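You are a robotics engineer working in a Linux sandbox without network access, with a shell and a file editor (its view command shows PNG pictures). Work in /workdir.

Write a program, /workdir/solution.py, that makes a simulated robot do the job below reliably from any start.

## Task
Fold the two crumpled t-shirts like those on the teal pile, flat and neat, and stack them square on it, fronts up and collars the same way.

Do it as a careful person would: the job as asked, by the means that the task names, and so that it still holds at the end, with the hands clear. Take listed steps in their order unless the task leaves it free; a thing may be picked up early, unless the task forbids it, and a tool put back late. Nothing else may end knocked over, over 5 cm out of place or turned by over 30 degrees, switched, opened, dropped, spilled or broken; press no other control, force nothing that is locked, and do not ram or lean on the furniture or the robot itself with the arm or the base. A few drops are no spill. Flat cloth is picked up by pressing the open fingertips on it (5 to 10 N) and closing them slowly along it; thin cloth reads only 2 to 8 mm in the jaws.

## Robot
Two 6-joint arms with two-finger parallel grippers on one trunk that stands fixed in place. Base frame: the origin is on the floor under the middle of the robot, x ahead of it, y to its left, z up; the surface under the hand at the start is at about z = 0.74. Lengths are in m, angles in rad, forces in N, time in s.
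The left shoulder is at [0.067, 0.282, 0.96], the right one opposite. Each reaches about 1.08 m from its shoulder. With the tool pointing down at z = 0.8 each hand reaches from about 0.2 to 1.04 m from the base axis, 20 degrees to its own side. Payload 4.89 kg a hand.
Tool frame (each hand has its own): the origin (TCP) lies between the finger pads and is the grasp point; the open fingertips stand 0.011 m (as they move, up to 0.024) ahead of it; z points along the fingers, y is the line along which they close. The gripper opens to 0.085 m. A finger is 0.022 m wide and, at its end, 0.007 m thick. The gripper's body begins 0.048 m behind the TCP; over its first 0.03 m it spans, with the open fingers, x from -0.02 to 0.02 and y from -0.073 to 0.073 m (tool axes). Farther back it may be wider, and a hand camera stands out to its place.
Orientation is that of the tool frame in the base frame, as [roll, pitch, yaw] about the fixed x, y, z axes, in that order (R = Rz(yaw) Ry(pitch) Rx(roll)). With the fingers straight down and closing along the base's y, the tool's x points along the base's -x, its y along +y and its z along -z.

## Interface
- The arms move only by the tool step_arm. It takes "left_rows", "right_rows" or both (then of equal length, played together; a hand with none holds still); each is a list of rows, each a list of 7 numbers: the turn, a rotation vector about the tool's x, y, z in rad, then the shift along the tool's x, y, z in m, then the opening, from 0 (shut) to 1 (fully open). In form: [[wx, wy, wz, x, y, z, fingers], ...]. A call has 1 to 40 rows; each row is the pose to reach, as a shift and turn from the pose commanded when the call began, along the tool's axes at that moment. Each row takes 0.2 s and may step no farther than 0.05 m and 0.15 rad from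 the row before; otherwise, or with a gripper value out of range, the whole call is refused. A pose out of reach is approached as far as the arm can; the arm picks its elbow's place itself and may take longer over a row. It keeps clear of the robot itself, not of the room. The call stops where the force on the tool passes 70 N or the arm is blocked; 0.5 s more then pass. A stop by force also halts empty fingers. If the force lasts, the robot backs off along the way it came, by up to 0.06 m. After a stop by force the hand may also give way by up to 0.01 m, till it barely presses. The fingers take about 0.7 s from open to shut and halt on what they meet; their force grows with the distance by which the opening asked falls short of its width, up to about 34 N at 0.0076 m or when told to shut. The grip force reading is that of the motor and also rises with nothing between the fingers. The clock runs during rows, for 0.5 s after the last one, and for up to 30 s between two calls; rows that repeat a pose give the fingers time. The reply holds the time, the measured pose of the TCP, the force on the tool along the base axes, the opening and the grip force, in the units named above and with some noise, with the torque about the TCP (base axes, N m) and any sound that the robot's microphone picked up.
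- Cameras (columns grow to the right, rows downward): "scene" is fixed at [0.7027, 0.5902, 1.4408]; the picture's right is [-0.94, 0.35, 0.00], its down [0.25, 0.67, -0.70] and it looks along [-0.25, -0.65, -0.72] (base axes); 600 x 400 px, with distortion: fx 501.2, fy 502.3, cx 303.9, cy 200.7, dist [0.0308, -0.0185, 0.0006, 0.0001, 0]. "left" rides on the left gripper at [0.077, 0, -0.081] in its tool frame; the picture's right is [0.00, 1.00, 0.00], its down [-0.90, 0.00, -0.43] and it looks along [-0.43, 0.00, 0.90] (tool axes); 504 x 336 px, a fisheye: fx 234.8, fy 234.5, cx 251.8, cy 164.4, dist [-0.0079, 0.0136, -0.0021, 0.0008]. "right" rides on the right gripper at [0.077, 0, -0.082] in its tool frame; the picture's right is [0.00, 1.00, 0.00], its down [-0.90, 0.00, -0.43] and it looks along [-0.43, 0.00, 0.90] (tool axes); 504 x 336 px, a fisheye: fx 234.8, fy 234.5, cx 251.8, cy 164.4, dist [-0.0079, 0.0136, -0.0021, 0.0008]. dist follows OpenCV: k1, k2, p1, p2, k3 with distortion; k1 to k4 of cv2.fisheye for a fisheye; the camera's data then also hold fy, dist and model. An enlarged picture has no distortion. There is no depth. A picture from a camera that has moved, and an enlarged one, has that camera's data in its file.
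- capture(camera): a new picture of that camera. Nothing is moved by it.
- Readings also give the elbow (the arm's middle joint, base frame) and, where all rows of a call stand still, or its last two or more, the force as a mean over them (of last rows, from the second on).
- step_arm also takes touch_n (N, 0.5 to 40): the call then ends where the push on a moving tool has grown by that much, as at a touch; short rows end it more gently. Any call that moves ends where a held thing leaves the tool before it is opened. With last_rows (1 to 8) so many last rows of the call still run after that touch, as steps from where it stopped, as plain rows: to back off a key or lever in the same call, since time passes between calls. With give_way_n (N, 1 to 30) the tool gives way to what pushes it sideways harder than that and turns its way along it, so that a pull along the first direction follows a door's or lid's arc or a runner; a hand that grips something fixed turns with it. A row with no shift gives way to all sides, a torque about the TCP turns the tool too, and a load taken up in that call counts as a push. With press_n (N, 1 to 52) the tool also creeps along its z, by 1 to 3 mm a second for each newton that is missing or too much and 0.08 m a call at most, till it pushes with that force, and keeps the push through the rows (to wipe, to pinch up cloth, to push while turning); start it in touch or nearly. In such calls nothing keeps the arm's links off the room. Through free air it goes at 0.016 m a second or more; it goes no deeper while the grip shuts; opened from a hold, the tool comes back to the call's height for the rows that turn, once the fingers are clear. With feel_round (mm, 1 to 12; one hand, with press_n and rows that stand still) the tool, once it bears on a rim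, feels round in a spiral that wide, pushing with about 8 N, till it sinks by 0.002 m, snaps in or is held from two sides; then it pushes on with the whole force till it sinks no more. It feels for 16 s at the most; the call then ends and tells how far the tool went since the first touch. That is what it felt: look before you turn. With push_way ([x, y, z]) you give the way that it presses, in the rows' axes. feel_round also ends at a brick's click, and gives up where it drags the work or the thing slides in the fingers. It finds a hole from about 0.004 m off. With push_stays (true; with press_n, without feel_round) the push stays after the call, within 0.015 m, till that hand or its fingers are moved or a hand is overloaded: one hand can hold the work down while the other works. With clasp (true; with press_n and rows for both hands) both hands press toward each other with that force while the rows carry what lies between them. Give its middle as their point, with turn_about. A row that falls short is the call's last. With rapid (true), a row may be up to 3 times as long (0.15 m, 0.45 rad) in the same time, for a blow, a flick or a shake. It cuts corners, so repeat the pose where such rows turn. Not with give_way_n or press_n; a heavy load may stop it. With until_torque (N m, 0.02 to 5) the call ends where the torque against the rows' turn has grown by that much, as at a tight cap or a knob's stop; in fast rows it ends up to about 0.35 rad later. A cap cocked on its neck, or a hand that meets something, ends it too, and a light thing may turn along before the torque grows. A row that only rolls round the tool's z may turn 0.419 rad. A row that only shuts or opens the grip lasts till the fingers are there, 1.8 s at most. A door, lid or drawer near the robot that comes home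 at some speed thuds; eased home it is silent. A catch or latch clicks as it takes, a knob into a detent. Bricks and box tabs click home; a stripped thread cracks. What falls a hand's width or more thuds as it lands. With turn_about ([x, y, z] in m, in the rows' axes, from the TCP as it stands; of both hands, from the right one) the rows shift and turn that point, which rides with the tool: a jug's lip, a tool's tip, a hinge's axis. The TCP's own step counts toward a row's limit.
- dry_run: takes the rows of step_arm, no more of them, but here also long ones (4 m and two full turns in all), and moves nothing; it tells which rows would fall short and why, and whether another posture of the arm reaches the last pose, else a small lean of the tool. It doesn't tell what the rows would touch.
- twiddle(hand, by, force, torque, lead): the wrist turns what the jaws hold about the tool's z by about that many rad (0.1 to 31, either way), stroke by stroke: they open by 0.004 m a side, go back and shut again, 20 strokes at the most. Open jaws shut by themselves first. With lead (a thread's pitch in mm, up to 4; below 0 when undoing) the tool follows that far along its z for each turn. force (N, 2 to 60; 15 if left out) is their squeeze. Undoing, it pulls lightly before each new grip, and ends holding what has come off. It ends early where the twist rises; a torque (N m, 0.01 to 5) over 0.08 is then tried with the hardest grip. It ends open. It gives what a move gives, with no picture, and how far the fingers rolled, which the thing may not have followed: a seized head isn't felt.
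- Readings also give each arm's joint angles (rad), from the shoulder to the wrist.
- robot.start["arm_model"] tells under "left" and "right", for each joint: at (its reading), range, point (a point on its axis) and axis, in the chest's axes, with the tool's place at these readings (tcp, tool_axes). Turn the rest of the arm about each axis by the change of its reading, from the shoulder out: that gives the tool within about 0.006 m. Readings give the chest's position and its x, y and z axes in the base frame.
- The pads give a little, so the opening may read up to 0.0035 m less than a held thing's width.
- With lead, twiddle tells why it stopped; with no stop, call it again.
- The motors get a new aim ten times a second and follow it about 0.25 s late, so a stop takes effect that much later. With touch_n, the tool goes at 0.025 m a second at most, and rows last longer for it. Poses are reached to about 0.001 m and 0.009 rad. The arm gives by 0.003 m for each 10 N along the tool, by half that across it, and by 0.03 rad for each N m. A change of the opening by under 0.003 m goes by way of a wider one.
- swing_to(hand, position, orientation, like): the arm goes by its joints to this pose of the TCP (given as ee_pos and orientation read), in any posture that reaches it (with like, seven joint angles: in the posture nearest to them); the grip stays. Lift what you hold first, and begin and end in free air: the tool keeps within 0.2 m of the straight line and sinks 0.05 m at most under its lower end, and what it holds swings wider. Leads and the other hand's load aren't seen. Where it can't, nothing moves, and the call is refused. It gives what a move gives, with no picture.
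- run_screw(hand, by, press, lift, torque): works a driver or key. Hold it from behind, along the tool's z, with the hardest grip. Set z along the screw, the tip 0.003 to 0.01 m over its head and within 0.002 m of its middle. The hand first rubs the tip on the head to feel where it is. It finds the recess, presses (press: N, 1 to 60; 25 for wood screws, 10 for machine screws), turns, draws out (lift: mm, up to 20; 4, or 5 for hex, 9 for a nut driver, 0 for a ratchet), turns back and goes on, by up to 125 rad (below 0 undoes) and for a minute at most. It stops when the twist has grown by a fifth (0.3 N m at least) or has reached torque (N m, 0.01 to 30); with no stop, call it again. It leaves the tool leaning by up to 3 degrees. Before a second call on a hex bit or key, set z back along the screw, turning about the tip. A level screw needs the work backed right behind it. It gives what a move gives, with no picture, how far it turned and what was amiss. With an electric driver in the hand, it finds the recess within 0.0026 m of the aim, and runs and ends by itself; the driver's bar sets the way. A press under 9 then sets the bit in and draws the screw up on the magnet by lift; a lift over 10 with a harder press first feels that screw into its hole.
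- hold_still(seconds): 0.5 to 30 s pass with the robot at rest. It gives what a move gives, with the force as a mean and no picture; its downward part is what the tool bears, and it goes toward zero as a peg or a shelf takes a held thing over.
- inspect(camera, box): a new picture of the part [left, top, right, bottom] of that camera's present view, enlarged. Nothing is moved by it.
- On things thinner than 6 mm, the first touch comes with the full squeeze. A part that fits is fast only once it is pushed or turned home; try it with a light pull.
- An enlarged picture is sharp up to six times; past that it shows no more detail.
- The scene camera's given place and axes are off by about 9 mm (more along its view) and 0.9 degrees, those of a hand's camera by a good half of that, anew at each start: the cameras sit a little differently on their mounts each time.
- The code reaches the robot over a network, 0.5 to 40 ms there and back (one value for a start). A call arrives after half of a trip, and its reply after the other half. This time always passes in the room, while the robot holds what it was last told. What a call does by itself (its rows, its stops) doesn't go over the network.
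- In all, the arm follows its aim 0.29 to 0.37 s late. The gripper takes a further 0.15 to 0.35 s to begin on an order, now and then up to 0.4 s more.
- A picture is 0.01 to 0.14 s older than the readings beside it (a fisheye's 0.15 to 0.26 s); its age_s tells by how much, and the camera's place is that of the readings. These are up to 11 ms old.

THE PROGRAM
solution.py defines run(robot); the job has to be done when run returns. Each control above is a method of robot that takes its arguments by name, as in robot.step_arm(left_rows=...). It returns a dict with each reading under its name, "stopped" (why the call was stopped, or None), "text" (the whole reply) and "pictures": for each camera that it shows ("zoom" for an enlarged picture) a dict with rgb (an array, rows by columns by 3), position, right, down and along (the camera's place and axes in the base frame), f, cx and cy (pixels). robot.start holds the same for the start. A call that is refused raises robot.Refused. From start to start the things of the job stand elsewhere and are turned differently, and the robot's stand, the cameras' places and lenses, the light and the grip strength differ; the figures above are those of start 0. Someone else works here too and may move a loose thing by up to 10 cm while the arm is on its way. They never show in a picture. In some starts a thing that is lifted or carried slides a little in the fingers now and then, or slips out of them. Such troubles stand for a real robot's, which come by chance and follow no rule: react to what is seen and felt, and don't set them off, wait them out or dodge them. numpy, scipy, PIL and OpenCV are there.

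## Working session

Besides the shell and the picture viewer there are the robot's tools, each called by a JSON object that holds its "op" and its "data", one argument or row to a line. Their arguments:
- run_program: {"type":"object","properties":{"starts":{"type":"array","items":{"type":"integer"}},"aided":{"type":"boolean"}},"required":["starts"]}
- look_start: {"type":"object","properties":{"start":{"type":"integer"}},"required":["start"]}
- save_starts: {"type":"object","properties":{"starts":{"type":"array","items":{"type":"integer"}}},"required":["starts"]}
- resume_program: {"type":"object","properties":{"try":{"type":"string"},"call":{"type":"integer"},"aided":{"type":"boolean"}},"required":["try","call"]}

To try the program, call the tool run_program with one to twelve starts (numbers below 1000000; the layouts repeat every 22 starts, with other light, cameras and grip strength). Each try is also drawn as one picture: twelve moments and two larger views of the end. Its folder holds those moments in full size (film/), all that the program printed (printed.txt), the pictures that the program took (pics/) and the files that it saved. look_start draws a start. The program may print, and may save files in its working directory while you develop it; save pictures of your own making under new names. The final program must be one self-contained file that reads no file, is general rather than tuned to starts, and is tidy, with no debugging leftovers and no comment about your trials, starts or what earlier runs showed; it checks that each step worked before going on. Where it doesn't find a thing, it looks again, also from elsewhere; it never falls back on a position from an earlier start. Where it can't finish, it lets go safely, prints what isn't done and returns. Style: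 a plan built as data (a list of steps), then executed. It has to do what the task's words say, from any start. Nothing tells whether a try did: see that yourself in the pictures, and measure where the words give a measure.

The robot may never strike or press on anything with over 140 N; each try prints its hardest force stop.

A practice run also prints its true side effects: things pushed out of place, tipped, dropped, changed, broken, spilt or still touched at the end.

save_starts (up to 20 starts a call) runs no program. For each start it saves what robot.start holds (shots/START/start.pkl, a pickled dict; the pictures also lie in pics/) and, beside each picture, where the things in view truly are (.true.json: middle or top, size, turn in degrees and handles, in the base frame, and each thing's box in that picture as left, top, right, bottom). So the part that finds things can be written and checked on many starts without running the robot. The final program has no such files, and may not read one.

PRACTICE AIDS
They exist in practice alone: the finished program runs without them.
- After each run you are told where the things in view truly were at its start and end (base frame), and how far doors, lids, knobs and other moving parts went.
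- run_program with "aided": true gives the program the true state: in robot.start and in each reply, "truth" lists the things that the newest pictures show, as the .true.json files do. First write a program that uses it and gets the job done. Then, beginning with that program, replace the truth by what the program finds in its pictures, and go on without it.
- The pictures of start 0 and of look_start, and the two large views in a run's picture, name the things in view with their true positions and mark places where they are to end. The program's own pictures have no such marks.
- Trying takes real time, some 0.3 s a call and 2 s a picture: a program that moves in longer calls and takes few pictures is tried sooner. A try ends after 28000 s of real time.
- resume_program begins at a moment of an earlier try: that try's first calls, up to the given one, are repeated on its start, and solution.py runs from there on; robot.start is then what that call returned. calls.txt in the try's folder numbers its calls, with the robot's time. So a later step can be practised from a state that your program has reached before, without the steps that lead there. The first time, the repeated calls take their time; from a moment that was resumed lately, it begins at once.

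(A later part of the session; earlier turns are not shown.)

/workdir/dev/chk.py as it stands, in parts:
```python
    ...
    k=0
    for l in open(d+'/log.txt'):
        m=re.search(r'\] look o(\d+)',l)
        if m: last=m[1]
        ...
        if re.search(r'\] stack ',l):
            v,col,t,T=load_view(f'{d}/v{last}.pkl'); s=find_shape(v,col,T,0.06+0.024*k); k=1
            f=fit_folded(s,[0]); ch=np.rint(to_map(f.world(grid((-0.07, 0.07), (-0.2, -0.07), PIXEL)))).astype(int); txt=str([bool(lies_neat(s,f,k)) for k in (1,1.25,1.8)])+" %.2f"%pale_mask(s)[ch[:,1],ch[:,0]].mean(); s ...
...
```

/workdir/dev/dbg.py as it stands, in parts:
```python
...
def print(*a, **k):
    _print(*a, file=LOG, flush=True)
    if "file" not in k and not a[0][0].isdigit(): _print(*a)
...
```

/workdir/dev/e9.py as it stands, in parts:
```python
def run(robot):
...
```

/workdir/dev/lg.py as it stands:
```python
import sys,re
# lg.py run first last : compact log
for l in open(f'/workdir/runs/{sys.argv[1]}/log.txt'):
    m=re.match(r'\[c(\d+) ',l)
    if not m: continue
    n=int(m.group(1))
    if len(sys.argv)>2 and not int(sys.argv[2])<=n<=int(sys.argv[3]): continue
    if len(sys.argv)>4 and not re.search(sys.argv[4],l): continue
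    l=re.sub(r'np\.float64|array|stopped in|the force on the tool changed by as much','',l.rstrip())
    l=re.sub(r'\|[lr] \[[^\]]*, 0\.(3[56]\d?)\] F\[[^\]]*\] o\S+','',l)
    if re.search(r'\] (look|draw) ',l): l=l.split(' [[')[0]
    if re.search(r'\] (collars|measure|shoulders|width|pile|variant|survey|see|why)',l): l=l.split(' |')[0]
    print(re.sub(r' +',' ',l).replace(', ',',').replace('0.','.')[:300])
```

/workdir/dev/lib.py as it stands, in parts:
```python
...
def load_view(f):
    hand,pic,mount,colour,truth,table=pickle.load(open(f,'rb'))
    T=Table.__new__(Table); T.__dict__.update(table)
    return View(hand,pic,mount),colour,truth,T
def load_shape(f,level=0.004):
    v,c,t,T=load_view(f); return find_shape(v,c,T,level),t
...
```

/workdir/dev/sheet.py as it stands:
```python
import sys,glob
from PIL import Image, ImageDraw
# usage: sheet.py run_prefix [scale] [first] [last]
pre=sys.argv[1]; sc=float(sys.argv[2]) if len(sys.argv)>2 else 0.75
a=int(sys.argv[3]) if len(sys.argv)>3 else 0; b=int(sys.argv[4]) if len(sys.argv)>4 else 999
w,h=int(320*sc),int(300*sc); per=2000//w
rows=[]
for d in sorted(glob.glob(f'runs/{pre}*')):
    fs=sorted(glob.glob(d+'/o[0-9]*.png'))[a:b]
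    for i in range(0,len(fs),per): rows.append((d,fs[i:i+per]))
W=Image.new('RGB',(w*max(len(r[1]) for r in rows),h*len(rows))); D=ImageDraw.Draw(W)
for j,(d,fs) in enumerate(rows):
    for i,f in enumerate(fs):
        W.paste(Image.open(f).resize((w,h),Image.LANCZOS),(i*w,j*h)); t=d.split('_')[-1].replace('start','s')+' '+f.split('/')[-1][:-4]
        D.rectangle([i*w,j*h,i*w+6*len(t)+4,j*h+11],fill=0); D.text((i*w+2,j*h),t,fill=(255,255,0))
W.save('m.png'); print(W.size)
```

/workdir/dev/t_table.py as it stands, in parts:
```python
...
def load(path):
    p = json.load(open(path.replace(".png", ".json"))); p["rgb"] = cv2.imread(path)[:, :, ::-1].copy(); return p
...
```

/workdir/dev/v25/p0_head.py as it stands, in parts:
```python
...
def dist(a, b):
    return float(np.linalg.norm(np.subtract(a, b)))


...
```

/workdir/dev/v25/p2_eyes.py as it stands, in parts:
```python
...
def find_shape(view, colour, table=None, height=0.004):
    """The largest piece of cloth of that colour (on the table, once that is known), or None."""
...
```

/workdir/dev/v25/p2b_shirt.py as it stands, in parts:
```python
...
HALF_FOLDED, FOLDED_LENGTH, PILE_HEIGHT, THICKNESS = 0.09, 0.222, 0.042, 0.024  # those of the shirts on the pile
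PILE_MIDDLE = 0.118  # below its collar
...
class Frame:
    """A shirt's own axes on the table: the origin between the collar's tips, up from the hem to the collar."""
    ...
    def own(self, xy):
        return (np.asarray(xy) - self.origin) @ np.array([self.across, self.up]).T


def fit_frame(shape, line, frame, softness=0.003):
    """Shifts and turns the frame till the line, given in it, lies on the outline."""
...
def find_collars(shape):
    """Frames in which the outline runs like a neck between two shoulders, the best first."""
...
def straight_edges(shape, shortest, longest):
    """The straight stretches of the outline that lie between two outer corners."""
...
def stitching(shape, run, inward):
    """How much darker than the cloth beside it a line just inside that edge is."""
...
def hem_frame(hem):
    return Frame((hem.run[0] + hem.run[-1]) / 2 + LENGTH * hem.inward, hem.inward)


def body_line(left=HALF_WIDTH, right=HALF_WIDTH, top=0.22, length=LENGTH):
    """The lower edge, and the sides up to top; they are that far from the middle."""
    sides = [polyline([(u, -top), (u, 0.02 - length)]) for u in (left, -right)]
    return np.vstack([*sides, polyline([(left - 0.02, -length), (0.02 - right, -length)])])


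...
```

```bash
cd /workdir; python3 dev/sheet.py 025_start22 0.62; python3 dev/lg.py 025_start22 0 999 'see|move' | cut -c1-150 | sed 's/ |.*//' | paste - - | cut -c1-200
```

```text
(1980, 744)
[c22 37s/215] see collar None hem None	[c22 37s/215] move line
[c28 51s/360] see collar None hem None	[c28 51s/360] move line
[c34 65s/452] see collar None hem None	[c34 65s/452] move ends
[c42 85s/570] see collar .0016 hem None	[c42 85s/570] move shoulders
[c50 106s/695] see collar .0076 hem (.002,[.94,.92],-2,[.09,-.027],False)	[c50 106s/696] move hem
[c58 126s/800] see collar .0011 hem (.0402,[.95,.43],-78,[.243,-.195],False)	[c58 126s/800] move hem
[c66 143s/942] see collar .0066 hem (.0089,[.14,.96],85,[-.087,-.05],False)	[c66 143s/942] move hem
[c76 163s/1073] see collar .0018 hem (.0407,[.01,.86],78,[-.241,-.195],False)	[c76 163s/1074] move shoulders
[c84 182s/1207] see collar .006 hem (.0055,[.82,.85],1,[.119,-.025],False)	[c84 182s/1207] move hem
[c92 202s/1356] see collar .0027 hem (.0435,[1.0,.38],-76,[.259,-.184],False)	[c92 202s/1356] move hem
[c100 222s/1588] see collar .0033 hem (.0089,[.02,1.0],85,[-.011,-.028],False)	[c100 222s/1588] move line
[c106 236s/1744] see collar None hem None	[c106 236s/1744] move ends
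[c114 256s/1959] see collar .0026 hem None	[c114 256s/1959] move shoulders
[c122 274s/2142] see collar .0041 hem (.005,[.4,.32],-161,[-.067,-.063],False)	[c122 274s/2143] move hem
[c130 294s/2255] see collar .0035 hem (.0447,[.3,.95],-100,[-.257,-.22],False)	[c130 294s/2256] move hem
[c138 314s/2380] see collar .0079 hem (.0152,[.01,.67],-180,[-.205,-.235],False)	[c138 314s/2381] move hem
[c146 333s/2491] see collar .0063 hem (.0104,[.76,.0],89,[-.006,-.075],False)	[c146 333s/2491] move corners
[c154 353s/2605] see collar .0065 hem (.0352,[.26,.0],-6,[.229,-.323],False)	[c154 353s/2606] move hem
[c162 372s/2734] see collar .0101 hem (.0187,[.09,.01],-3,[.158,-.132],False)	[c162 372s/2735] move hem
[c170 389s/2871] see collar .0062 hem (.0098,[.3,.64],84,[.061,-.035],False)	[c170 389s/2871] move line
[c176 404s/3008] see collar None hem None	[c176 404s/3008] move ends
[c184 421s/3289] see collar .0036 hem None	[c184 421s/3289] move corners
[c192 442s/3424] see collar .0106 hem (.0022,[.5,.14],-170,[.048,-.436],False)	[c192 442s/3425] move hem
[c202 464s/3528] see collar .0021 hem (.0025,[.53,.66],-179,[-.009,.0],False)	[c239 530s/3993] see collar None hem None
[c239 530s/3993] move line	
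```

View /workdir/m.png

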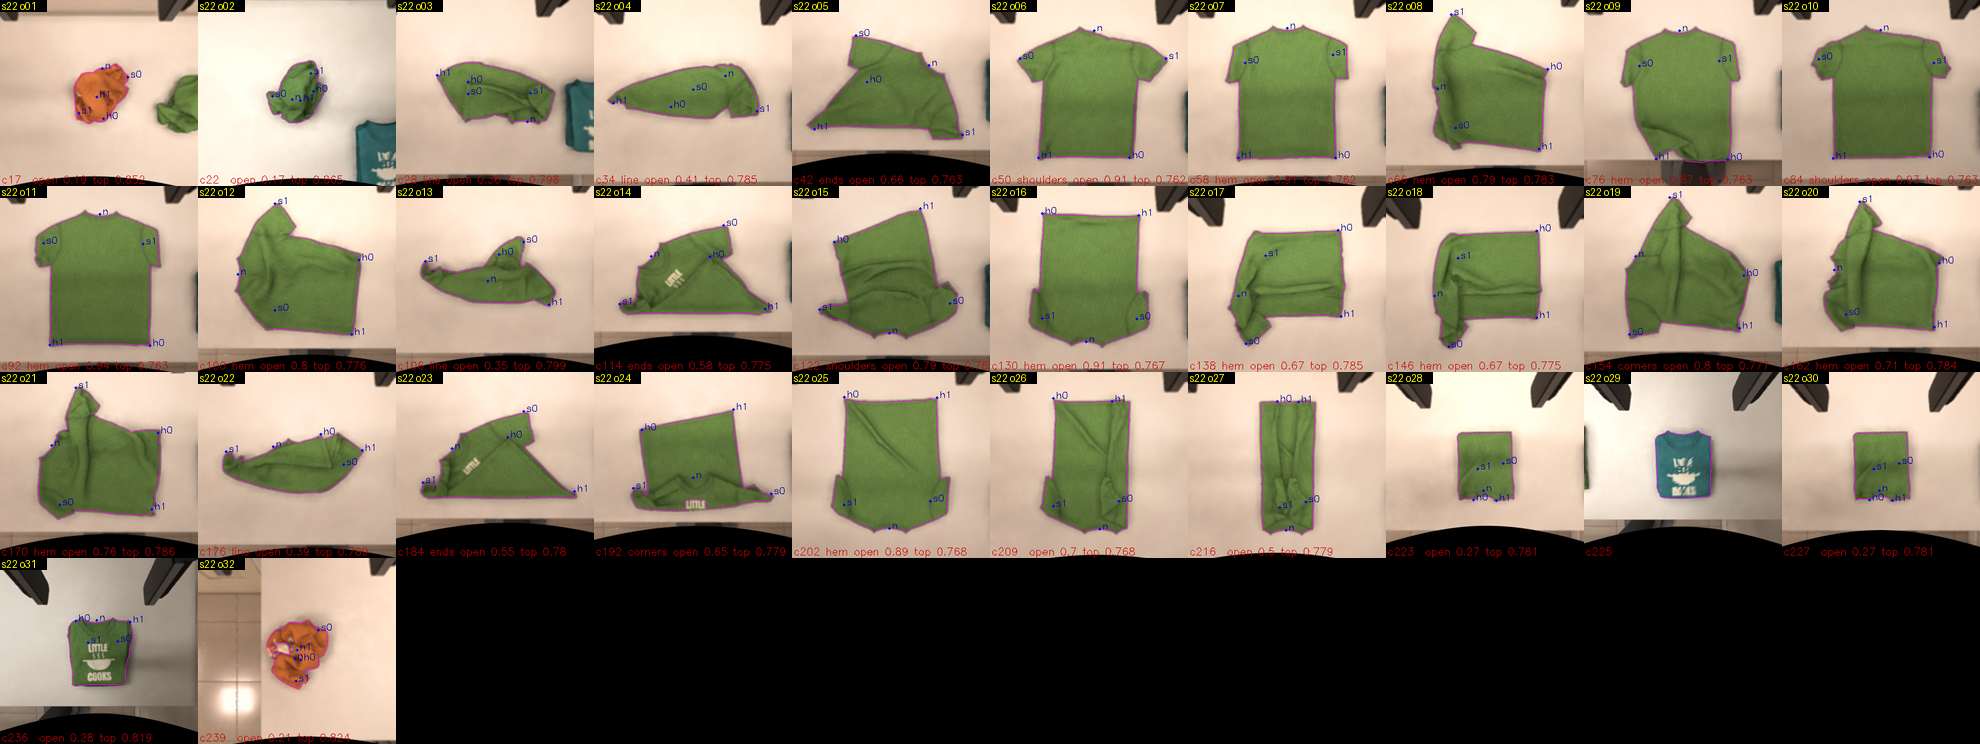

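```bash
cd /workdir; cat dev/t_hem.py; cat dev/lib.py | head -30; ls runs/*/v[0-9]*.pkl | wc -l; nproc
```

```text
exec(open('/workdir/dev/lib.py').read())
for f in sorted(glob.glob('/workdir/runs/00[6-9]*/v*.pkl')):
    s,t=load_shape(f)
    if not t or s.area<0.055 or s.colour=='teal': continue
    h=np.array(t['own_corners'])[:2,:2]; out=[]
    for run,inw in straight_edges(s,0.24,0.36):
        e=min(max(dist(run[0],a),dist(run[-1],b)) for a,b in (h,h[::-1])); d,at=stitching(s,run,inw)
        out.append(f"{'HEM' if e<0.04 else 'no '} L{dist(run[0],run[-1]):.3f} dip{d:.3f}@{at*1000:.0f}")
    vis=0.26<dist(*h) and (s.outside(h)>-0.012).all()
    if out or vis: print(f[14:-4],s.colour[0],f"{s.area:.3f}",'vis' if vis else '   ',' | '.join(out))
import sys,glob,json,time,pickle,os
for _f in sorted(glob.glob('/workdir/dev/p[0-9]*.py')): exec(compile(open(_f).read(),_f,'exec'))
np.set_printoptions(precision=3,suppress=True,linewidth=170)
def load_view(f):
    hand,pic,mount,colour,truth,table=pickle.load(open(f,'rb'))
    T=Table.__new__(Table); T.__dict__.update(table)
    return View(hand,pic,mount),colour,truth,T
def load_shape(f,level=0.004):
    v,c,t,T=load_view(f); return find_shape(v,c,T,level),t
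def aligned(v,origin,up,half=0.3,res=0.001,h=0.004):
    right=-perp(up); a=np.arange(-half,half,res)
    P=origin+a[None,:,None]*right-a[:,None,None]*up
    u,w=v.project(np.dstack([P,np.full(P.shape[:2],TABLE_Z+h)]))
    return cv2.remap(v.rgb,u.astype('f4'),w.astype('f4'),cv2.INTER_CUBIC)
745
2
```

```bash
cd /workdir; cat > dev/t_hem2.py <<'EOF'
exec(open('/workdir/dev/lib.py').read())
R=[]
for f in sorted(glob.glob('/workdir/runs/*/v*.pkl')):
    try: s,t=load_shape(f)
    except Exception as e: continue
    if not t or s is None or s.area<0.06 or s.colour=='teal' or 'own_corners' not in t: continue
    h=np.array(t['own_corners'])[:2,:2]; out=[]
    E=straight_edges(s,0.255,0.33)
    col=next(iter(find_collars(s)),None) if len(E)>1 else None
    for e in E:
        err=min(max(dist(e.run[0],a),dist(e.run[-1],b)) for a,b in (h,h[::-1]))
        fr=fit_frame(s,body_line(),hem_frame(e))
        out.append(dict(err=err,L=dist(e.run[0],e.run[-1]),dip=stitching(s,*e),mis=fr.misfit,col=col and (col.misfit,*fr.own(col.origin),float(col.up@fr.up)),wav=np.ptp(e.run[11:-11]@e.inward)))
    R.append((f[14:-4],s.colour,s.area,out))
pickle.dump(R,open('/tmp/hem.pkl','wb')); print(len(R))
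EOF
time python3 dev/t_hem2.py
```

```text
367
real	2m44.052s
user	2m32.581s
sys	0m14.149s
```

```bash
cd /workdir; cat > /tmp/a.py <<'EOF'
import pickle,numpy as np
R=pickle.load(open('/tmp/hem.pkl','rb'))
M=[r for r in R if len(r[3])>1 and any(e['err']<0.04 for e in r[3])]
print(len(R),len(M))
def ev(name,key,show=False):
    bad=[r for r in M if max(r[3],key=key)['err']>=0.04]
    print(name,len(bad))
    if show:
        for r in bad: print('  ',r[0],r[1][0],' | '.join(f"{'HEM' if e['err']<.04 else 'no '} L{e['L']:.3f} dip{e['dip']:.3f} mis{e['mis']:.4f} w{e['wav']:.3f}" for e in r[3]))
ev('dip',lambda e:e['dip'],True)
ev('mis',lambda e:-e['mis'])
for c in (0.5,1,2,4,8): 
  for cap in (0.008,0.012,0.02,1): ev(f'dip-{c}*min(mis,{cap})',lambda e:e['dip']-c*min(e['mis'],cap))
import collections
d=collections.defaultdict(list)
for r in R:
    for e in r[3]: d[r[0].split('/')[0],e['err']<.04].append(e['dip'])
for k in sorted({k[0] for k in d}): print(k,np.round(np.sort(d[k,True]),3).tolist()[:12],'|',np.round(np.sort(d[k,False])[::-1],3).tolist()[:6])
EOF
python3 /tmp/a.py
```

```text
367 136
dip 12
   013_start13/v14 g no  L0.256 dip0.020 mis0.0415 w0.012 | HEM L0.288 dip-0.004 mis0.0077 w0.004 | HEM L0.290 dip-0.002 mis0.0077 w0.006 | HEM L0.287 dip-0.003 mis0.0077 w0.004 | HEM L0.289 dip-0.002 mis0.0077 w0.006 | HEM L0.285 dip-0.003 mis0.0077 w0.004 | HEM L0.287 dip-0.002 mis0.0077 w0.006
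   013_start5/v09 g no  L0.255 dip-0.002 mis0.0428 w0.006 | HEM L0.307 dip-0.009 mis0.0038 w0.006 | HEM L0.305 dip-0.009 mis0.0038 w0.006
   020_start25/v20 o no  L0.264 dip0.053 mis0.0465 w0.003 | HEM L0.318 dip-0.010 mis0.0069 w0.005
   020_start25/v23 o no  L0.259 dip0.010 mis0.0434 w0.008 | no  L0.257 dip0.010 mis0.0434 w0.008 | HEM L0.318 dip0.002 mis0.0062 w0.005 | HEM L0.320 dip0.002 mis0.0062 w0.005
   020_start40/v07 g no  L0.269 dip-0.001 mis0.0400 w0.004 | HEM L0.313 dip-0.004 mis0.0051 w0.005
   025_start22/v07 g no  L0.257 dip0.010 mis0.0402 w0.014 | no  L0.260 dip0.009 mis0.0402 w0.014 | HEM L0.315 dip0.002 mis0.0030 w0.005 | HEM L0.317 dip0.002 mis0.0030 w0.005 | HEM L0.313 dip0.002 mis0.0030 w0.005 | HEM L0.315 dip0.002 mis0.0030 w0.005 | HEM L0.311 dip0.002 mis0.0030 w0.005 | HEM L0.313 dip0.001 mis0.0030 w0.005 | no  L0.262 dip-0.004 mis0.0498 w0.010 | no  L0.259 dip-0.003 mis0.0498 w0.010
   025_start22/v11 g no  L0.257 dip-0.004 mis0.0403 w0.008 | no  L0.259 dip-0.003 mis0.0435 w0.008 | HEM L0.317 dip-0.006 mis0.0076 w0.004 | HEM L0.315 dip-0.006 mis0.0076 w0.004
   025_start22/v16 g no  L0.256 dip0.011 mis0.0447 w0.003 | HEM L0.310 dip-0.013 mis0.0036 w0.004 | HEM L0.308 dip-0.013 mis0.0036 w0.004 | HEM L0.306 dip-0.014 mis0.0036 w0.004
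   025_start22/v17 g no  L0.261 dip-0.026 mis0.0170 w0.006 | HEM L0.272 dip-0.015 mis0.0123 w0.012 | no  L0.274 dip-0.008 mis0.0152 w0.004
   025_start24/v07 g HEM L0.289 dip-0.042 mis0.0015 w0.006 | no  L0.263 dip-0.020 mis0.0438 w0.006
   025_start24/v23 o no  L0.256 dip0.000 mis0.0385 w0.012 | HEM L0.303 dip-0.005 mis0.0033 w0.006
   025_start24/v27 o no  L0.260 dip-0.004 mis0.0415 w0.004 | no  L0.261 dip-0.004 mis0.0415 w0.004 | no  L0.257 dip-0.004 mis0.0416 w0.004 | no  L0.259 dip-0.004 mis0.0418 w0.004 | HEM L0.314 dip-0.011 mis0.0046 w0.011 | HEM L0.315 dip-0.011 mis0.0046 w0.011 | HEM L0.311 dip-0.011 mis0.0046 w0.010 | HEM L0.313 dip-0.011 mis0.0046 w0.011
mis 3
dip-0.5*min(mis,0.008) 12
dip-0.5*min(mis,0.012) 11
dip-0.5*min(mis,0.02) 6
dip-0.5*min(mis,1) 5
dip-1*min(mis,0.008) 10
dip-1*min(mis,0.012) 6
dip-1*min(mis,0.02) 5
dip-1*min(mis,1) 2
dip-2*min(mis,0.008) 8
dip-2*min(mis,0.012) 5
dip-2*min(mis,0.02) 2
dip-2*min(mis,1) 1
dip-4*min(mis,0.008) 6
dip-4*min(mis,0.012) 3
dip-4*min(mis,0.02) 1
dip-4*min(mis,1) 1
dip-8*min(mis,0.008) 3
dip-8*min(mis,0.012) 2
dip-8*min(mis,0.02) 0
dip-8*min(mis,1) 2
006_start0 [0.06, 0.081] | []
006_start1 [0.083] | []
006_start2 [0.078] | []
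006_start3 [0.009, 0.01, 0.045] | []
007_start0 [0.1] | [-0.001, -0.002, -0.006]
007_start1 [0.056, 0.057, 0.058, 0.072, 0.072] | [0.006, 0.001, 0.001, -0.009]
007_start13 [0.017, 0.017, 0.017, 0.027, 0.041] | []
007_start2 [0.041, 0.041, 0.059, 0.074] | [0.067]
007_start3 [-0.01, -0.009, 0.032, 0.033, 0.033, 0.033, 0.034, 0.034, 0.035, 0.036] | []
008_start0 [0.07, 0.101, 0.102, 0.104, 0.111, 0.111, 0.112, 0.114] | [0.002, -0.0, -0.01, -0.013]
008_start1 [0.024, 0.025, 0.059, 0.067, 0.067, 0.069, 0.07, 0.071, 0.075] | [-0.012, -0.013]
008_start13 [0.021, 0.021] | [-0.015, -0.018]
008_start18 [0.061, 0.061, 0.064, 0.066, 0.067, 0.067, 0.067, 0.067, 0.072, 0.072, 0.074, 0.074] | [0.004, 0.004, 0.004, -0.006, -0.006, -0.008]
008_start2 [0.05, 0.083, 0.084, 0.084, 0.085, 0.085, 0.085, 0.085, 0.085, 0.085, 0.085, 0.086] | [0.005, 0.005, 0.003, -0.001, -0.001]
008_start3 [-0.017, -0.014, -0.013, 0.019, 0.019, 0.02, 0.029, 0.034, 0.036, 0.036, 0.039] | [-0.025, -0.025, -0.025, -0.03]
009_start0 [0.104] | []
013_start0 [0.03, 0.03, 0.03, 0.03, 0.03, 0.03, 0.045, 0.046, 0.046, 0.046, 0.047, 0.048] | [0.023, 0.016, -0.003, -0.012, -0.012, -0.015]
013_start13 [-0.004, -0.003, -0.003, -0.002, -0.002, -0.002, 0.006, 0.024, 0.024, 0.024, 0.025, 0.027] | [0.02, 0.007, -0.003, -0.014, -0.014, -0.014]
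013_start18 [0.014, 0.015, 0.015, 0.015, 0.032, 0.035, 0.042, 0.042, 0.043, 0.044, 0.048, 0.054] | [-0.0, -0.002, -0.003, -0.003, -0.004, -0.004]
013_start3 [-0.014, 0.003, 0.032, 0.034, 0.039, 0.039, 0.039, 0.04, 0.044, 0.044, 0.046] | [0.003, 0.003, 0.002, -0.027]
013_start5 [-0.009, -0.009, 0.012, 0.012, 0.019, 0.019, 0.024, 0.035, 0.036, 0.036, 0.036, 0.038] | [0.013, 0.005, 0.005, -0.002, -0.011, -0.012]
013_start9 [0.008, 0.036, 0.038, 0.042, 0.044, 0.045, 0.055, 0.055, 0.055, 0.06, 0.061, 0.062] | [-0.0, -0.0, -0.001, -0.003, -0.004, -0.004]
020_start23 [-0.007, 0.007, 0.007, 0.034, 0.034, 0.034, 0.034, 0.071, 0.075, 0.076, 0.077, 0.079] | [0.007, 0.006, 0.001, 0.001, -0.001, -0.003]
020_start25 [-0.01, 0.001, 0.002, 0.002, 0.002, 0.002, 0.002, 0.002, 0.005, 0.006, 0.007, 0.007] | [0.053, 0.013, 0.012, 0.012, 0.012, 0.01]
020_start27 [0.051, 0.053, 0.108] | [-0.006]
020_start35 [0.032, 0.054, 0.055, 0.056, 0.056, 0.056, 0.058, 0.058, 0.06, 0.07] | [-0.0, -0.003, -0.004, -0.005, -0.005, -0.005]
020_start36 [-0.011, -0.011, -0.011, -0.011, -0.011, -0.01, -0.009, -0.009, -0.008, 0.008, 0.008, 0.008] | [0.0, 0.0, -0.001, -0.005, -0.005]
020_start40 [-0.004, -0.004, -0.003, -0.003, -0.003, 0.027, 0.027, 0.027, 0.044, 0.044, 0.045, 0.046] | [-0.001, -0.001, -0.002, -0.003]
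025_start22 [-0.015, -0.014, -0.013, -0.013, -0.011, -0.011, -0.01, -0.01, -0.006, -0.006, 0.001, 0.002] | [0.017, 0.017, 0.017, 0.016, 0.011, 0.01]
025_start24 [-0.042, -0.011, -0.011, -0.011, -0.011, -0.005, 0.018, 0.019, 0.02, 0.021, 0.021, 0.021] | [0.01, 0.01, 0.01, 0.004, 0.004, 0.003]
025_start31 [0.02, 0.02, 0.02, 0.02, 0.02, 0.02, 0.054, 0.054, 0.074, 0.1, 0.1] | [0.022, 0.022, 0.0, -0.009]
025_start32 [-0.007, -0.003, 0.027, 0.04, 0.041, 0.042, 0.042, 0.043, 0.043, 0.045, 0.045, 0.045] | [-0.003, -0.003, -0.004, -0.005, -0.005, -0.006]
025_start47 [0.045, 0.045, 0.045, 0.057, 0.092, 0.092, 0.092, 0.092, 0.093, 0.093, 0.093, 0.094] | [0.013, 0.005, 0.001, 0.001, -0.005, -0.006]
025_start62 [-0.006, -0.004, 0.025, 0.025, 0.035, 0.056, 0.056, 0.056, 0.067, 0.067] | [-0.006]
```

```bash
cd /workdir; cat > /tmp/a.py <<'EOF'
import pickle,numpy as np
R=pickle.load(open('/tmp/hem.pkl','rb'))
for r in R:
    if not r[3]: continue
    e=max(r[3],key=lambda e:e['dip']-8*min(e['mis'],.02))
    if e['err']>=0.04 or e['mis']>0.02: print(r[0],r[1][0],f"{r[2]:.3f}",f"{'HEM' if e['err']<.04 else 'no '} L{e['L']:.3f} dip{e['dip']:.3f} mis{e['mis']:.4f} w{e['wav']:.3f}")
EOF
python3 /tmp/a.py; python3 dev/sheet.py 025_start24 0.62; python3 dev/lg.py 025_start24 0 999 'see|move' | cut -c1-150 | sed 's/ |.*//' | cut -c1-200 | grep see
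```

```text
007_start0/v07 o 0.098 no  L0.263 dip-0.001 mis0.0427 w0.009
007_start13/v05 g 0.078 HEM L0.289 dip0.041 mis0.0281 w0.004
007_start13/v07 g 0.068 HEM L0.275 dip0.027 mis0.0274 w0.006
007_start2/v08 o 0.078 no  L0.299 dip0.067 mis0.0235 w0.010
007_start3/v04 g 0.075 HEM L0.296 dip-0.009 mis0.0290 w0.011
008_start13/v10 g 0.114 no  L0.259 dip-0.015 mis0.0269 w0.011
013_start0/v20 o 0.074 no  L0.321 dip-0.012 mis0.0247 w0.011
013_start0/v22 o 0.063 HEM L0.258 dip0.106 mis0.0340 w0.009
013_start0/v23 o 0.064 no  L0.295 dip-0.015 mis0.0195 w0.012
013_start13/v13 g 0.074 HEM L0.272 dip0.027 mis0.0268 w0.008
013_start18/v05 g 0.065 HEM L0.280 dip0.043 mis0.0346 w0.007
013_start18/v07 g 0.069 no  L0.281 dip-0.042 mis0.0212 w0.006
013_start18/v08 g 0.066 no  L0.272 dip-0.031 mis0.0238 w0.008
013_start18/v10 g 0.062 no  L0.320 dip-0.012 mis0.0207 w0.014
013_start3/v18 g 0.117 no  L0.261 dip0.003 mis0.0292 w0.010
013_start5/v17 g 0.069 HEM L0.319 dip0.024 mis0.0254 w0.007
013_start5/v20 g 0.067 HEM L0.304 dip0.019 mis0.0235 w0.013
013_start5/v24 g 0.069 HEM L0.299 dip0.036 mis0.0306 w0.004
013_start9/v16 g 0.070 HEM L0.291 dip0.063 mis0.0371 w0.004
013_start9/v23 g 0.061 no  L0.278 dip-0.032 mis0.0236 w0.011
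013_start9/v24 g 0.071 HEM L0.263 dip0.042 mis0.0254 w0.011
020_start23/v21 o 0.103 no  L0.261 dip0.007 mis0.0469 w0.003
020_start25/v04 g 0.062 HEM L0.270 dip0.007 mis0.0295 w0.008
020_start25/v17 o 0.072 HEM L0.260 dip0.081 mis0.0268 w0.004
020_start27/v18 o 0.104 no  L0.262 dip-0.006 mis0.0452 w0.013
020_start35/v08 g 0.102 no  L0.257 dip-0.003 mis0.0454 w0.005
020_start35/v20 o 0.107 no  L0.255 dip-0.005 mis0.0479 w0.006
020_start36/v25 o 0.107 no  L0.255 dip0.000 mis0.0475 w0.007
025_start22/v09 g 0.127 no  L0.264 dip-0.006 mis0.0407 w0.004
025_start22/v19 g 0.115 no  L0.263 dip-0.009 mis0.0352 w0.006
025_start22/v20 g 0.105 no  L0.302 dip-0.001 mis0.0187 w0.011
025_start24/v05 g 0.095 no  L0.287 dip-0.013 mis0.0214 w0.009
025_start24/v12 g 0.105 no  L0.255 dip0.004 mis0.0461 w0.003
025_start24/v33 o 0.107 no  L0.261 dip-0.002 mis0.0473 w0.012
025_start31/v08 g 0.101 no  L0.255 dip0.000 mis0.0442 w0.003
025_start32/v09 g 0.101 no  L0.255 dip-0.005 mis0.0455 w0.004
025_start47/v08 g 0.107 no  L0.261 dip-0.005 mis0.0475 w0.002
025_start47/v24 g 0.105 no  L0.256 dip-0.007 mis0.0453 w0.008
025_start47/v34 o 0.105 no  L0.258 dip0.005 mis0.0470 w0.004
(1980, 744)
[c22 32s/156] see collar None hem None
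[c28 47s/310] see collar None hem None
[c34 61s/400] see collar None hem None
[c42 79s/531] see collar .0068 hem (.0214,[.0,.0],115,[-.116,-.387],False)
[c52 101s/658] see collar .0067 hem (.0116,[.85,.94],25,[.087,-.018],False)
[c60 119s/762] see collar .0051 hem (.0438,[.24,.9],81,[-.259,-.227],False)
[c68 139s/882] see collar .0084 hem None
[c78 160s/1001] see collar .0017 hem None
[c86 178s/1121] see collar .0071 hem (.0036,[.89,.9],180,[.135,-.032],False)
[c96 202s/1239] see collar .0023 hem (.0053,[.62,.62],-180,[.004,.008],False)
[c133 272s/1983] see collar None hem None
[c139 288s/2148] see collar None hem None
[c145 303s/2250] see collar None hem None
[c153 322s/2388] see collar .0084 hem None
[c163 343s/2508] see collar .0082 hem (.0088,[.0,.76],-77,[-.087,-.017],False)
[c171 362s/2618] see collar .0035 hem (.0385,[.91,.4],-77,[.252,-.218],False)
[c179 382s/2788] see collar .006 hem None
[c187 401s/2945] see collar .0024 hem (.0083,[.36,.9],156,[.017,-.045],False)
[c195 421s/3209] see collar .0017 hem (.012,[.37,.04],148,[.066,-.051],False)
[c205 444s/3378] see collar .0027 hem (.0418,[.98,.47],97,[.249,-.201],False)
[c213 464s/3480] see collar .0059 hem (.0097,[.03,.52],86,[.064,-.062],False)
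[c219 478s/3553] see collar None hem None
[c227 497s/3658] see collar .0026 hem None
[c235 517s/3794] see collar .0034 hem (.0033,[.32,.64],-165,[-.067,-.046],False)
[c245 540s/3943] see collar .0024 hem (.0058,[.56,.77],-178,[-.004,.003],False)
```

View /workdir/m.png

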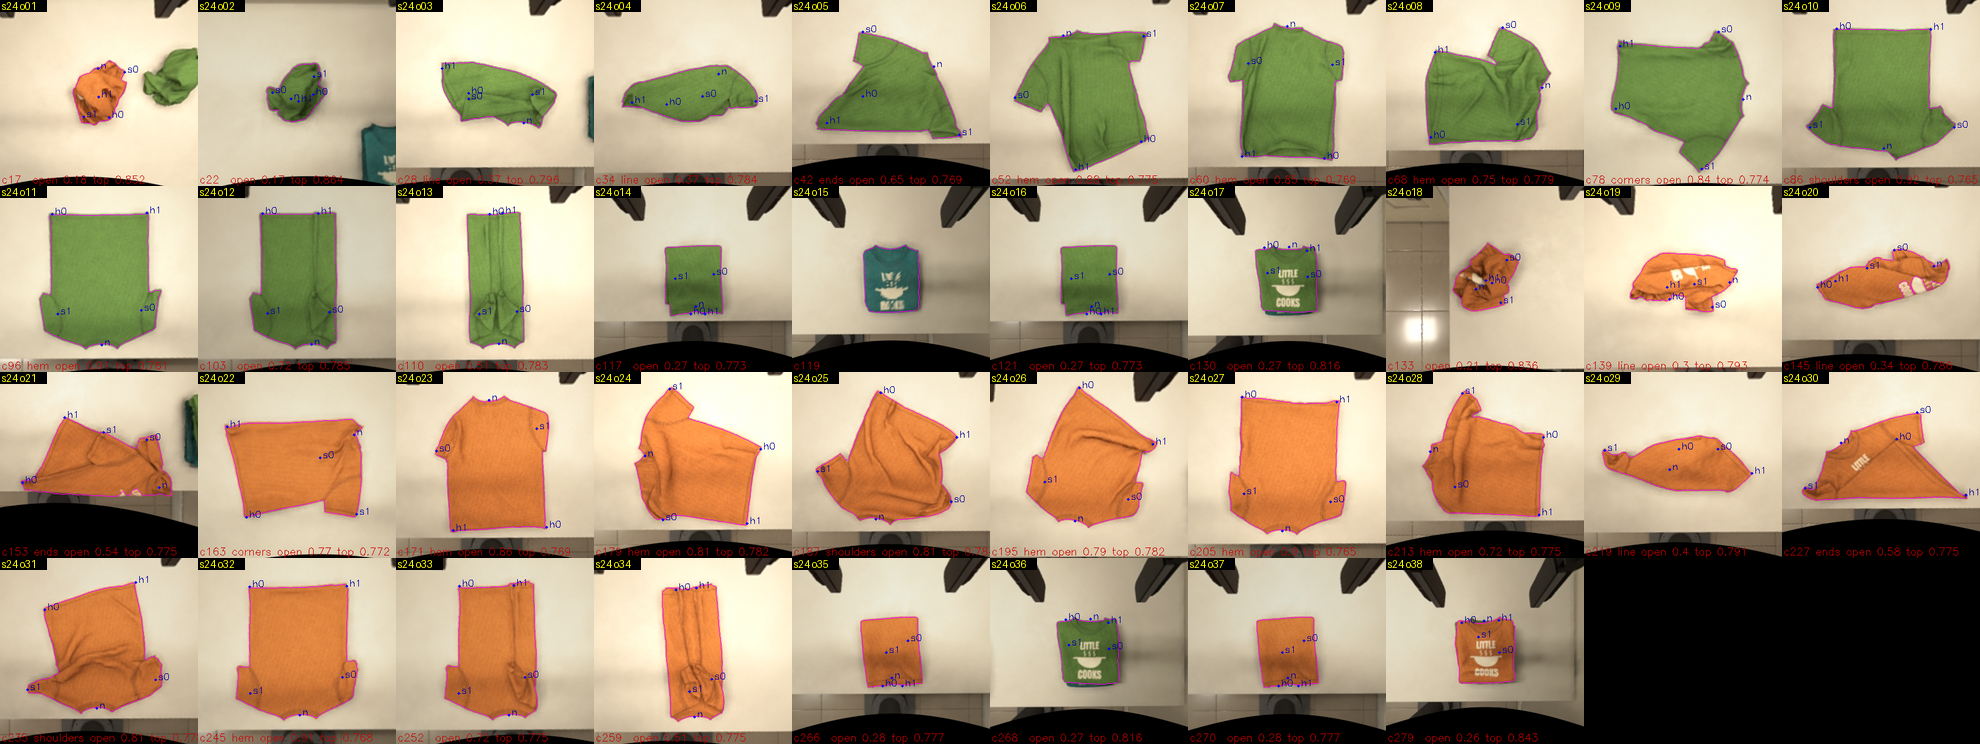

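```bash
cd /workdir; cat > /tmp/b.py <<'EOF'
exec(open('/workdir/dev/lib.py').read())
import re
for d in sorted(glob.glob('/workdir/runs/02[0-5]_*')):
    L=open(d+'/log.txt').read().split('\n'); last=None; route=None
    for i,l in enumerate(L):
        m=re.search(r'\] look o(\d+)',l)
        if m: last=m.group(1)
        m=re.search(r'\] route \[(.*?)\]',l)
        if m: route=m.group(1).split(', ').index('True')
        if re.search(r'\] stack \[',l):
            try: c=pickle.load(open(f'{d}/c{last}.pkl','rb'))
            except Exception: continue
            P=Frame(*c['pile']); v,col,t,T=load_view(f'{d}/v{last}.pkl')
            n=1 if t is None or t['top_z']<0.83 else 2
            s=find_shape(v,col,T,PILE_HEIGHT+n*THICKNESS-0.006); o=P.own(s.outline); mid=np.abs(o[:,0])<0.07
            far=o[(o[:,1]>-0.06)]; near=o[(o[:,1]<-0.17)]
            print(d[14:],n,'route',route,'centre',(P.own(s.centre)+(0,PILE_MIDDLE)).round(3),'top %.3f low %.3f'%(o[mid,1].max(),o[mid,1].min()+FOLDED_LENGTH),'w collar',far[:,0].min().round(3),far[:,0].max().round(3),'w fold',near[:,0].min().round(3),near[:,0].max().round(3), t and ('true',(P.own(t['centre'][:2])+(0,0.111)).round(3),t['top_z']))
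EOF
python3 /tmp/b.py
```

```text
020_start23 1 route 1 centre [-0.003 -0.015] top -0.019 low -0.017 w collar -0.111 0.095 w fold -0.098 0.097 ('true', array([-0.006, -0.032]), 0.817)
020_start23 2 route 1 centre [-0.003 -0.017] top -0.027 low -0.017 w collar -0.094 0.086 w fold -0.088 0.082 ('true', array([-0.004, -0.027]), 0.843)
020_start25 1 route 3 centre [-0.004 -0.01 ] top -0.013 low -0.014 w collar -0.105 0.104 w fold -0.104 0.089 ('true', array([-0.006, -0.032]), 0.825)
020_start25 2 route 3 centre [-0.011 -0.02 ] top -0.034 low -0.020 w collar -0.108 0.092 w fold -0.104 0.084 ('true', array([-0.015, -0.033]), 0.853)
020_start27 1 route 3 centre [-0.011 -0.021] top -0.032 low -0.022 w collar -0.115 0.083 w fold -0.101 0.089 ('true', array([-0.01 , -0.037]), 0.821)
020_start27 2 route 3 centre [-0.011 -0.018] top -0.032 low -0.016 w collar -0.122 0.078 w fold -0.103 0.089 ('true', array([-0.013, -0.029]), 0.853)
020_start35 1 route 0 centre [ 0.002 -0.008] top -0.011 low -0.012 w collar -0.086 0.1 w fold -0.09 0.09 ('true', array([ 0.001, -0.024]), 0.819)
020_start35 2 route 0 centre [-0.002 -0.015] top -0.026 low -0.015 w collar -0.099 0.093 w fold -0.092 0.092 ('true', array([-0.001, -0.028]), 0.842)
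020_start36 2 route 0 centre [0.003 0.01 ] top -0.001 low 0.001 w collar -0.075 0.091 w fold -0.075 0.063 ('true', array([-0.003,  0.006]), 0.843)
020_start36 2 route 0 centre [-0.005 -0.001] top -0.006 low -0.010 w collar -0.094 0.084 w fold -0.089 0.075 ('true', array([-0.008, -0.006]), 0.866)
020_start40 1 route 0 centre [ 0.007 -0.001] top -0.016 low -0.017 w collar -0.091 0.107 w fold -0.084 0.096 ('true', array([ 0.004, -0.027]), 0.817)
020_start40 2 route 0 centre [ 0.005 -0.004] top -0.018 low -0.009 w collar -0.105 0.116 w fold -0.086 0.097 ('true', array([ 0.007, -0.011]), 0.842)
022_start27 1 route 2 centre [0.001 0.001] top -0.001 low -0.002 w collar -0.092 0.098 w fold -0.091 0.089 ('true', array([ 0.   , -0.013]), 0.823)
023_start36 1 route 0 centre [0.003 0.004] top -0.003 low 0.002 w collar -0.099 0.1 w fold -0.082 0.091 ('true', array([ 0.003, -0.008]), 0.815)
025_start22 1 route 0 centre [-0.002  0.013] top 0.004 low 0.008 w collar -0.111 0.1 w fold -0.085 0.087 ('true', array([0.001, 0.001]), 0.819)
025_start24 1 route 0 centre [-0.001  0.019] top 0.009 low 0.016 w collar -0.097 0.101 w fold -0.095 0.087 ('true', array([-0.001,  0.008]), 0.816)
025_start24 2 route 0 centre [-0.     0.011] top 0.002 low 0.012 w collar -0.095 0.096 w fold -0.092 0.089 ('true', array([0.001, 0.   ]), 0.843)
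025_start31 1 route 0 centre [0.    0.013] top 0.008 low 0.012 w collar -0.096 0.1 w fold -0.091 0.086 ('true', array([-0.005, -0.001]), 0.816)
025_start31 2 route 0 centre [0.002 0.014] top 0.011 low 0.014 w collar -0.09 0.099 w fold -0.084 0.086 ('true', array([0.006, 0.002]), 0.839)
025_start32 1 route 1 centre [-0.003  0.019] top -0.001 low 0.005 w collar -0.106 0.094 w fold -0.086 0.092 ('true', array([-0.001, -0.008]), 0.815)
025_start32 2 route 2 centre [-0.004  0.003] top -0.005 low 0.003 w collar -0.103 0.093 w fold -0.099 0.095 ('true', array([ 0.   , -0.008]), 0.844)
025_start47 1 route 1 centre [ 0.003 -0.004] top -0.003 low 0.006 w collar -0.086 0.118 w fold -0.091 0.143 ('true', array([ 0.005, -0.004]), 0.826)
025_start47 1 route 1 centre [-0.001  0.008] top 0.003 low 0.003 w collar -0.095 0.095 w fold -0.093 0.092 ('true', array([-0.001, -0.004]), 0.821)
025_start47 2 route 3 centre [-0.001 -0.001] top -0.012 low -0.002 w collar -0.097 0.09 w fold -0.089 0.092 ('true', array([ 0.001, -0.013]), 0.849)
025_start62 1 route 0 centre [0.002 0.016] top 0.008 low 0.013 w collar -0.093 0.106 w fold -0.091 0.085 ('true', array([0.004, 0.004]), 0.816)
025_start62 2 route 0 centre [0.003 0.009] top 0.001 low 0.011 w collar -0.091 0.1 w fold -0.098 0.099 ('true', array([ 0.001, -0.   ]), 0.841)
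```

```bash
cd /workdir; python3 dev/lg.py 025_start47 90 106 | cut -c1-300; python3 dev/lg.py 025_start47 195 206 | cut -c1-300; sed -n '95,101p' runs/025_start47/calls.txt; grep -h STOP runs/02*/log.txt runs/013*/log.txt | sed 's/;.*//' | sed 's/.*STOP//' | sed 's/row [0-9]*//' | sort | uniq -c
```

```text
[c90 0s/0] dry left hand would fall short: row 17,18,19 (row 17: the arm would meet the other arm; short by .023 m and .017 rad; another posture of the arm reaches the last pose)
[c91 172s/1149] route [False,True,False,False] |l [.526,.001,.302] F[.0,1.0,-.7] o.0852 
[c92 174s/1161] over {'left': (([.563,.067]),([-91.,.,.])),'right': (([ .564,-.065]),([89.,.,.]))} |l [.562,.066,.009] F[.2,.5,2.4] o.0404 |r [.565,-.069,.008] F[.3,.2,1.4] o.0399
[c93 177s/1202] pinched |l [.545,.067,.008] F[1.5,.1,6.5] o.008 |r [.545,-.063,.008] F[1.3,.5,5.9] o.0075
[c94 180s/1242] carried |l [.357,.068,.332] F[.5,.6,-.6] o.0071 |r [.353,-.062,.331] F[.9,.1,-.3] o.0066
[c95 184s/1285] carried |l [.53,-.369,.316] F[.5,.2,-.9] o.0067 |r [.534,-.501,.316] F[.1,.1,.0] o.0065
[c96 187s/1341] carried |l [.301,-.373,.07] F[.5,-.5,-.3] o.0067 |r [.305,-.504,.068] F[-.1,.5,-.6] o.0065
[c97 188s/0] STOP row 5 (left hand): the arm was blocked (arm near the other arm); the commanded pose is now the measured one [.3006,-.3729,.8377] [.3056,-.5057,.8361]
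[c103 193s/1425] look o13 green [ .369 -.434] area .0276 len .291 False open .27 top .826
[c103 193s/1425] stack [ .492 -.428] 6.8 .0124 low [-.211,-.15,-.157] sides [[.017,-.0,.153],[-.086,-.0,-.081]] top [-.015,-.01,-.1,-.092,-.053]
[c103 193s/1425] scene stack |l [.301,-.367,.076] F[.4,.3,.6] o.0357 |r [.31,-.502,.086] F[.3,-.3,-.9] o.0846
[c195 0s/0] dry left hand would fall short: row 17,18,19 (row 17: the arm would meet the other arm; short by .023 m and .017 rad; another posture of the arm reaches the last pose)
[c196 385s/2971] route [False,True,False,False] |l [.524,-.001,.3] F[-.4,-.2,.3] o.0855 
[c197 387s/2996] over {'left': (([.563,.064]),([-9.,.,.])),'right': (([ .566,-.068]),([9.,.,.]))} |l [.563,.066,.011] F[-.4,.2,1.0] o.0405 |r [.565,-.067,.009] F[.3,-.3,2.5] o.0406
[c198 390s/3036] pinched |l [.545,.063,.009] F[1.9,.7,5.3] o.0082 |r [.547,-.067,.01] F[1.9,.4,7.7] o.007
[c199 393s/3067] carried |l [.356,.063,.331] F[-1.1,-.7,-1.0] o.0073 |r [.356,-.068,.331] F[.0,-.1,-.8] o.0065
[c200 396s/3184] carried |l [.532,-.37,.313] F[.1,-.6,.2] o.0073 |r [.532,-.501,.315] F[.2,.5,-.1] o.0058
[c201 400s/3280] carried |l [.301,-.373,.071] F[.6,-1.0,-.1] o.007 |r [.304,-.506,.07] F[.0,.6,1.2] o.0052
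[c202 401s/0] STOP row 5 (left hand): the arm was blocked (arm near the other arm); the commanded pose is now the measured one [.3002,-.3726,.8384] [.3046,-.5077,.8386]
95 183.5 s step_arm
96 186.8 s step_arm
97 188.3 s step_arm
98 189.8 s step_arm
99 189.9 s capture
100 191.6 s step_arm
101 191.6 s capture
      9  stopped in  (left hand): the arm was blocked (arm near the other arm)
      1  stopped in  (right hand): the arm was blocked
      2  stopped in  (right hand): the held thing left the tool
```

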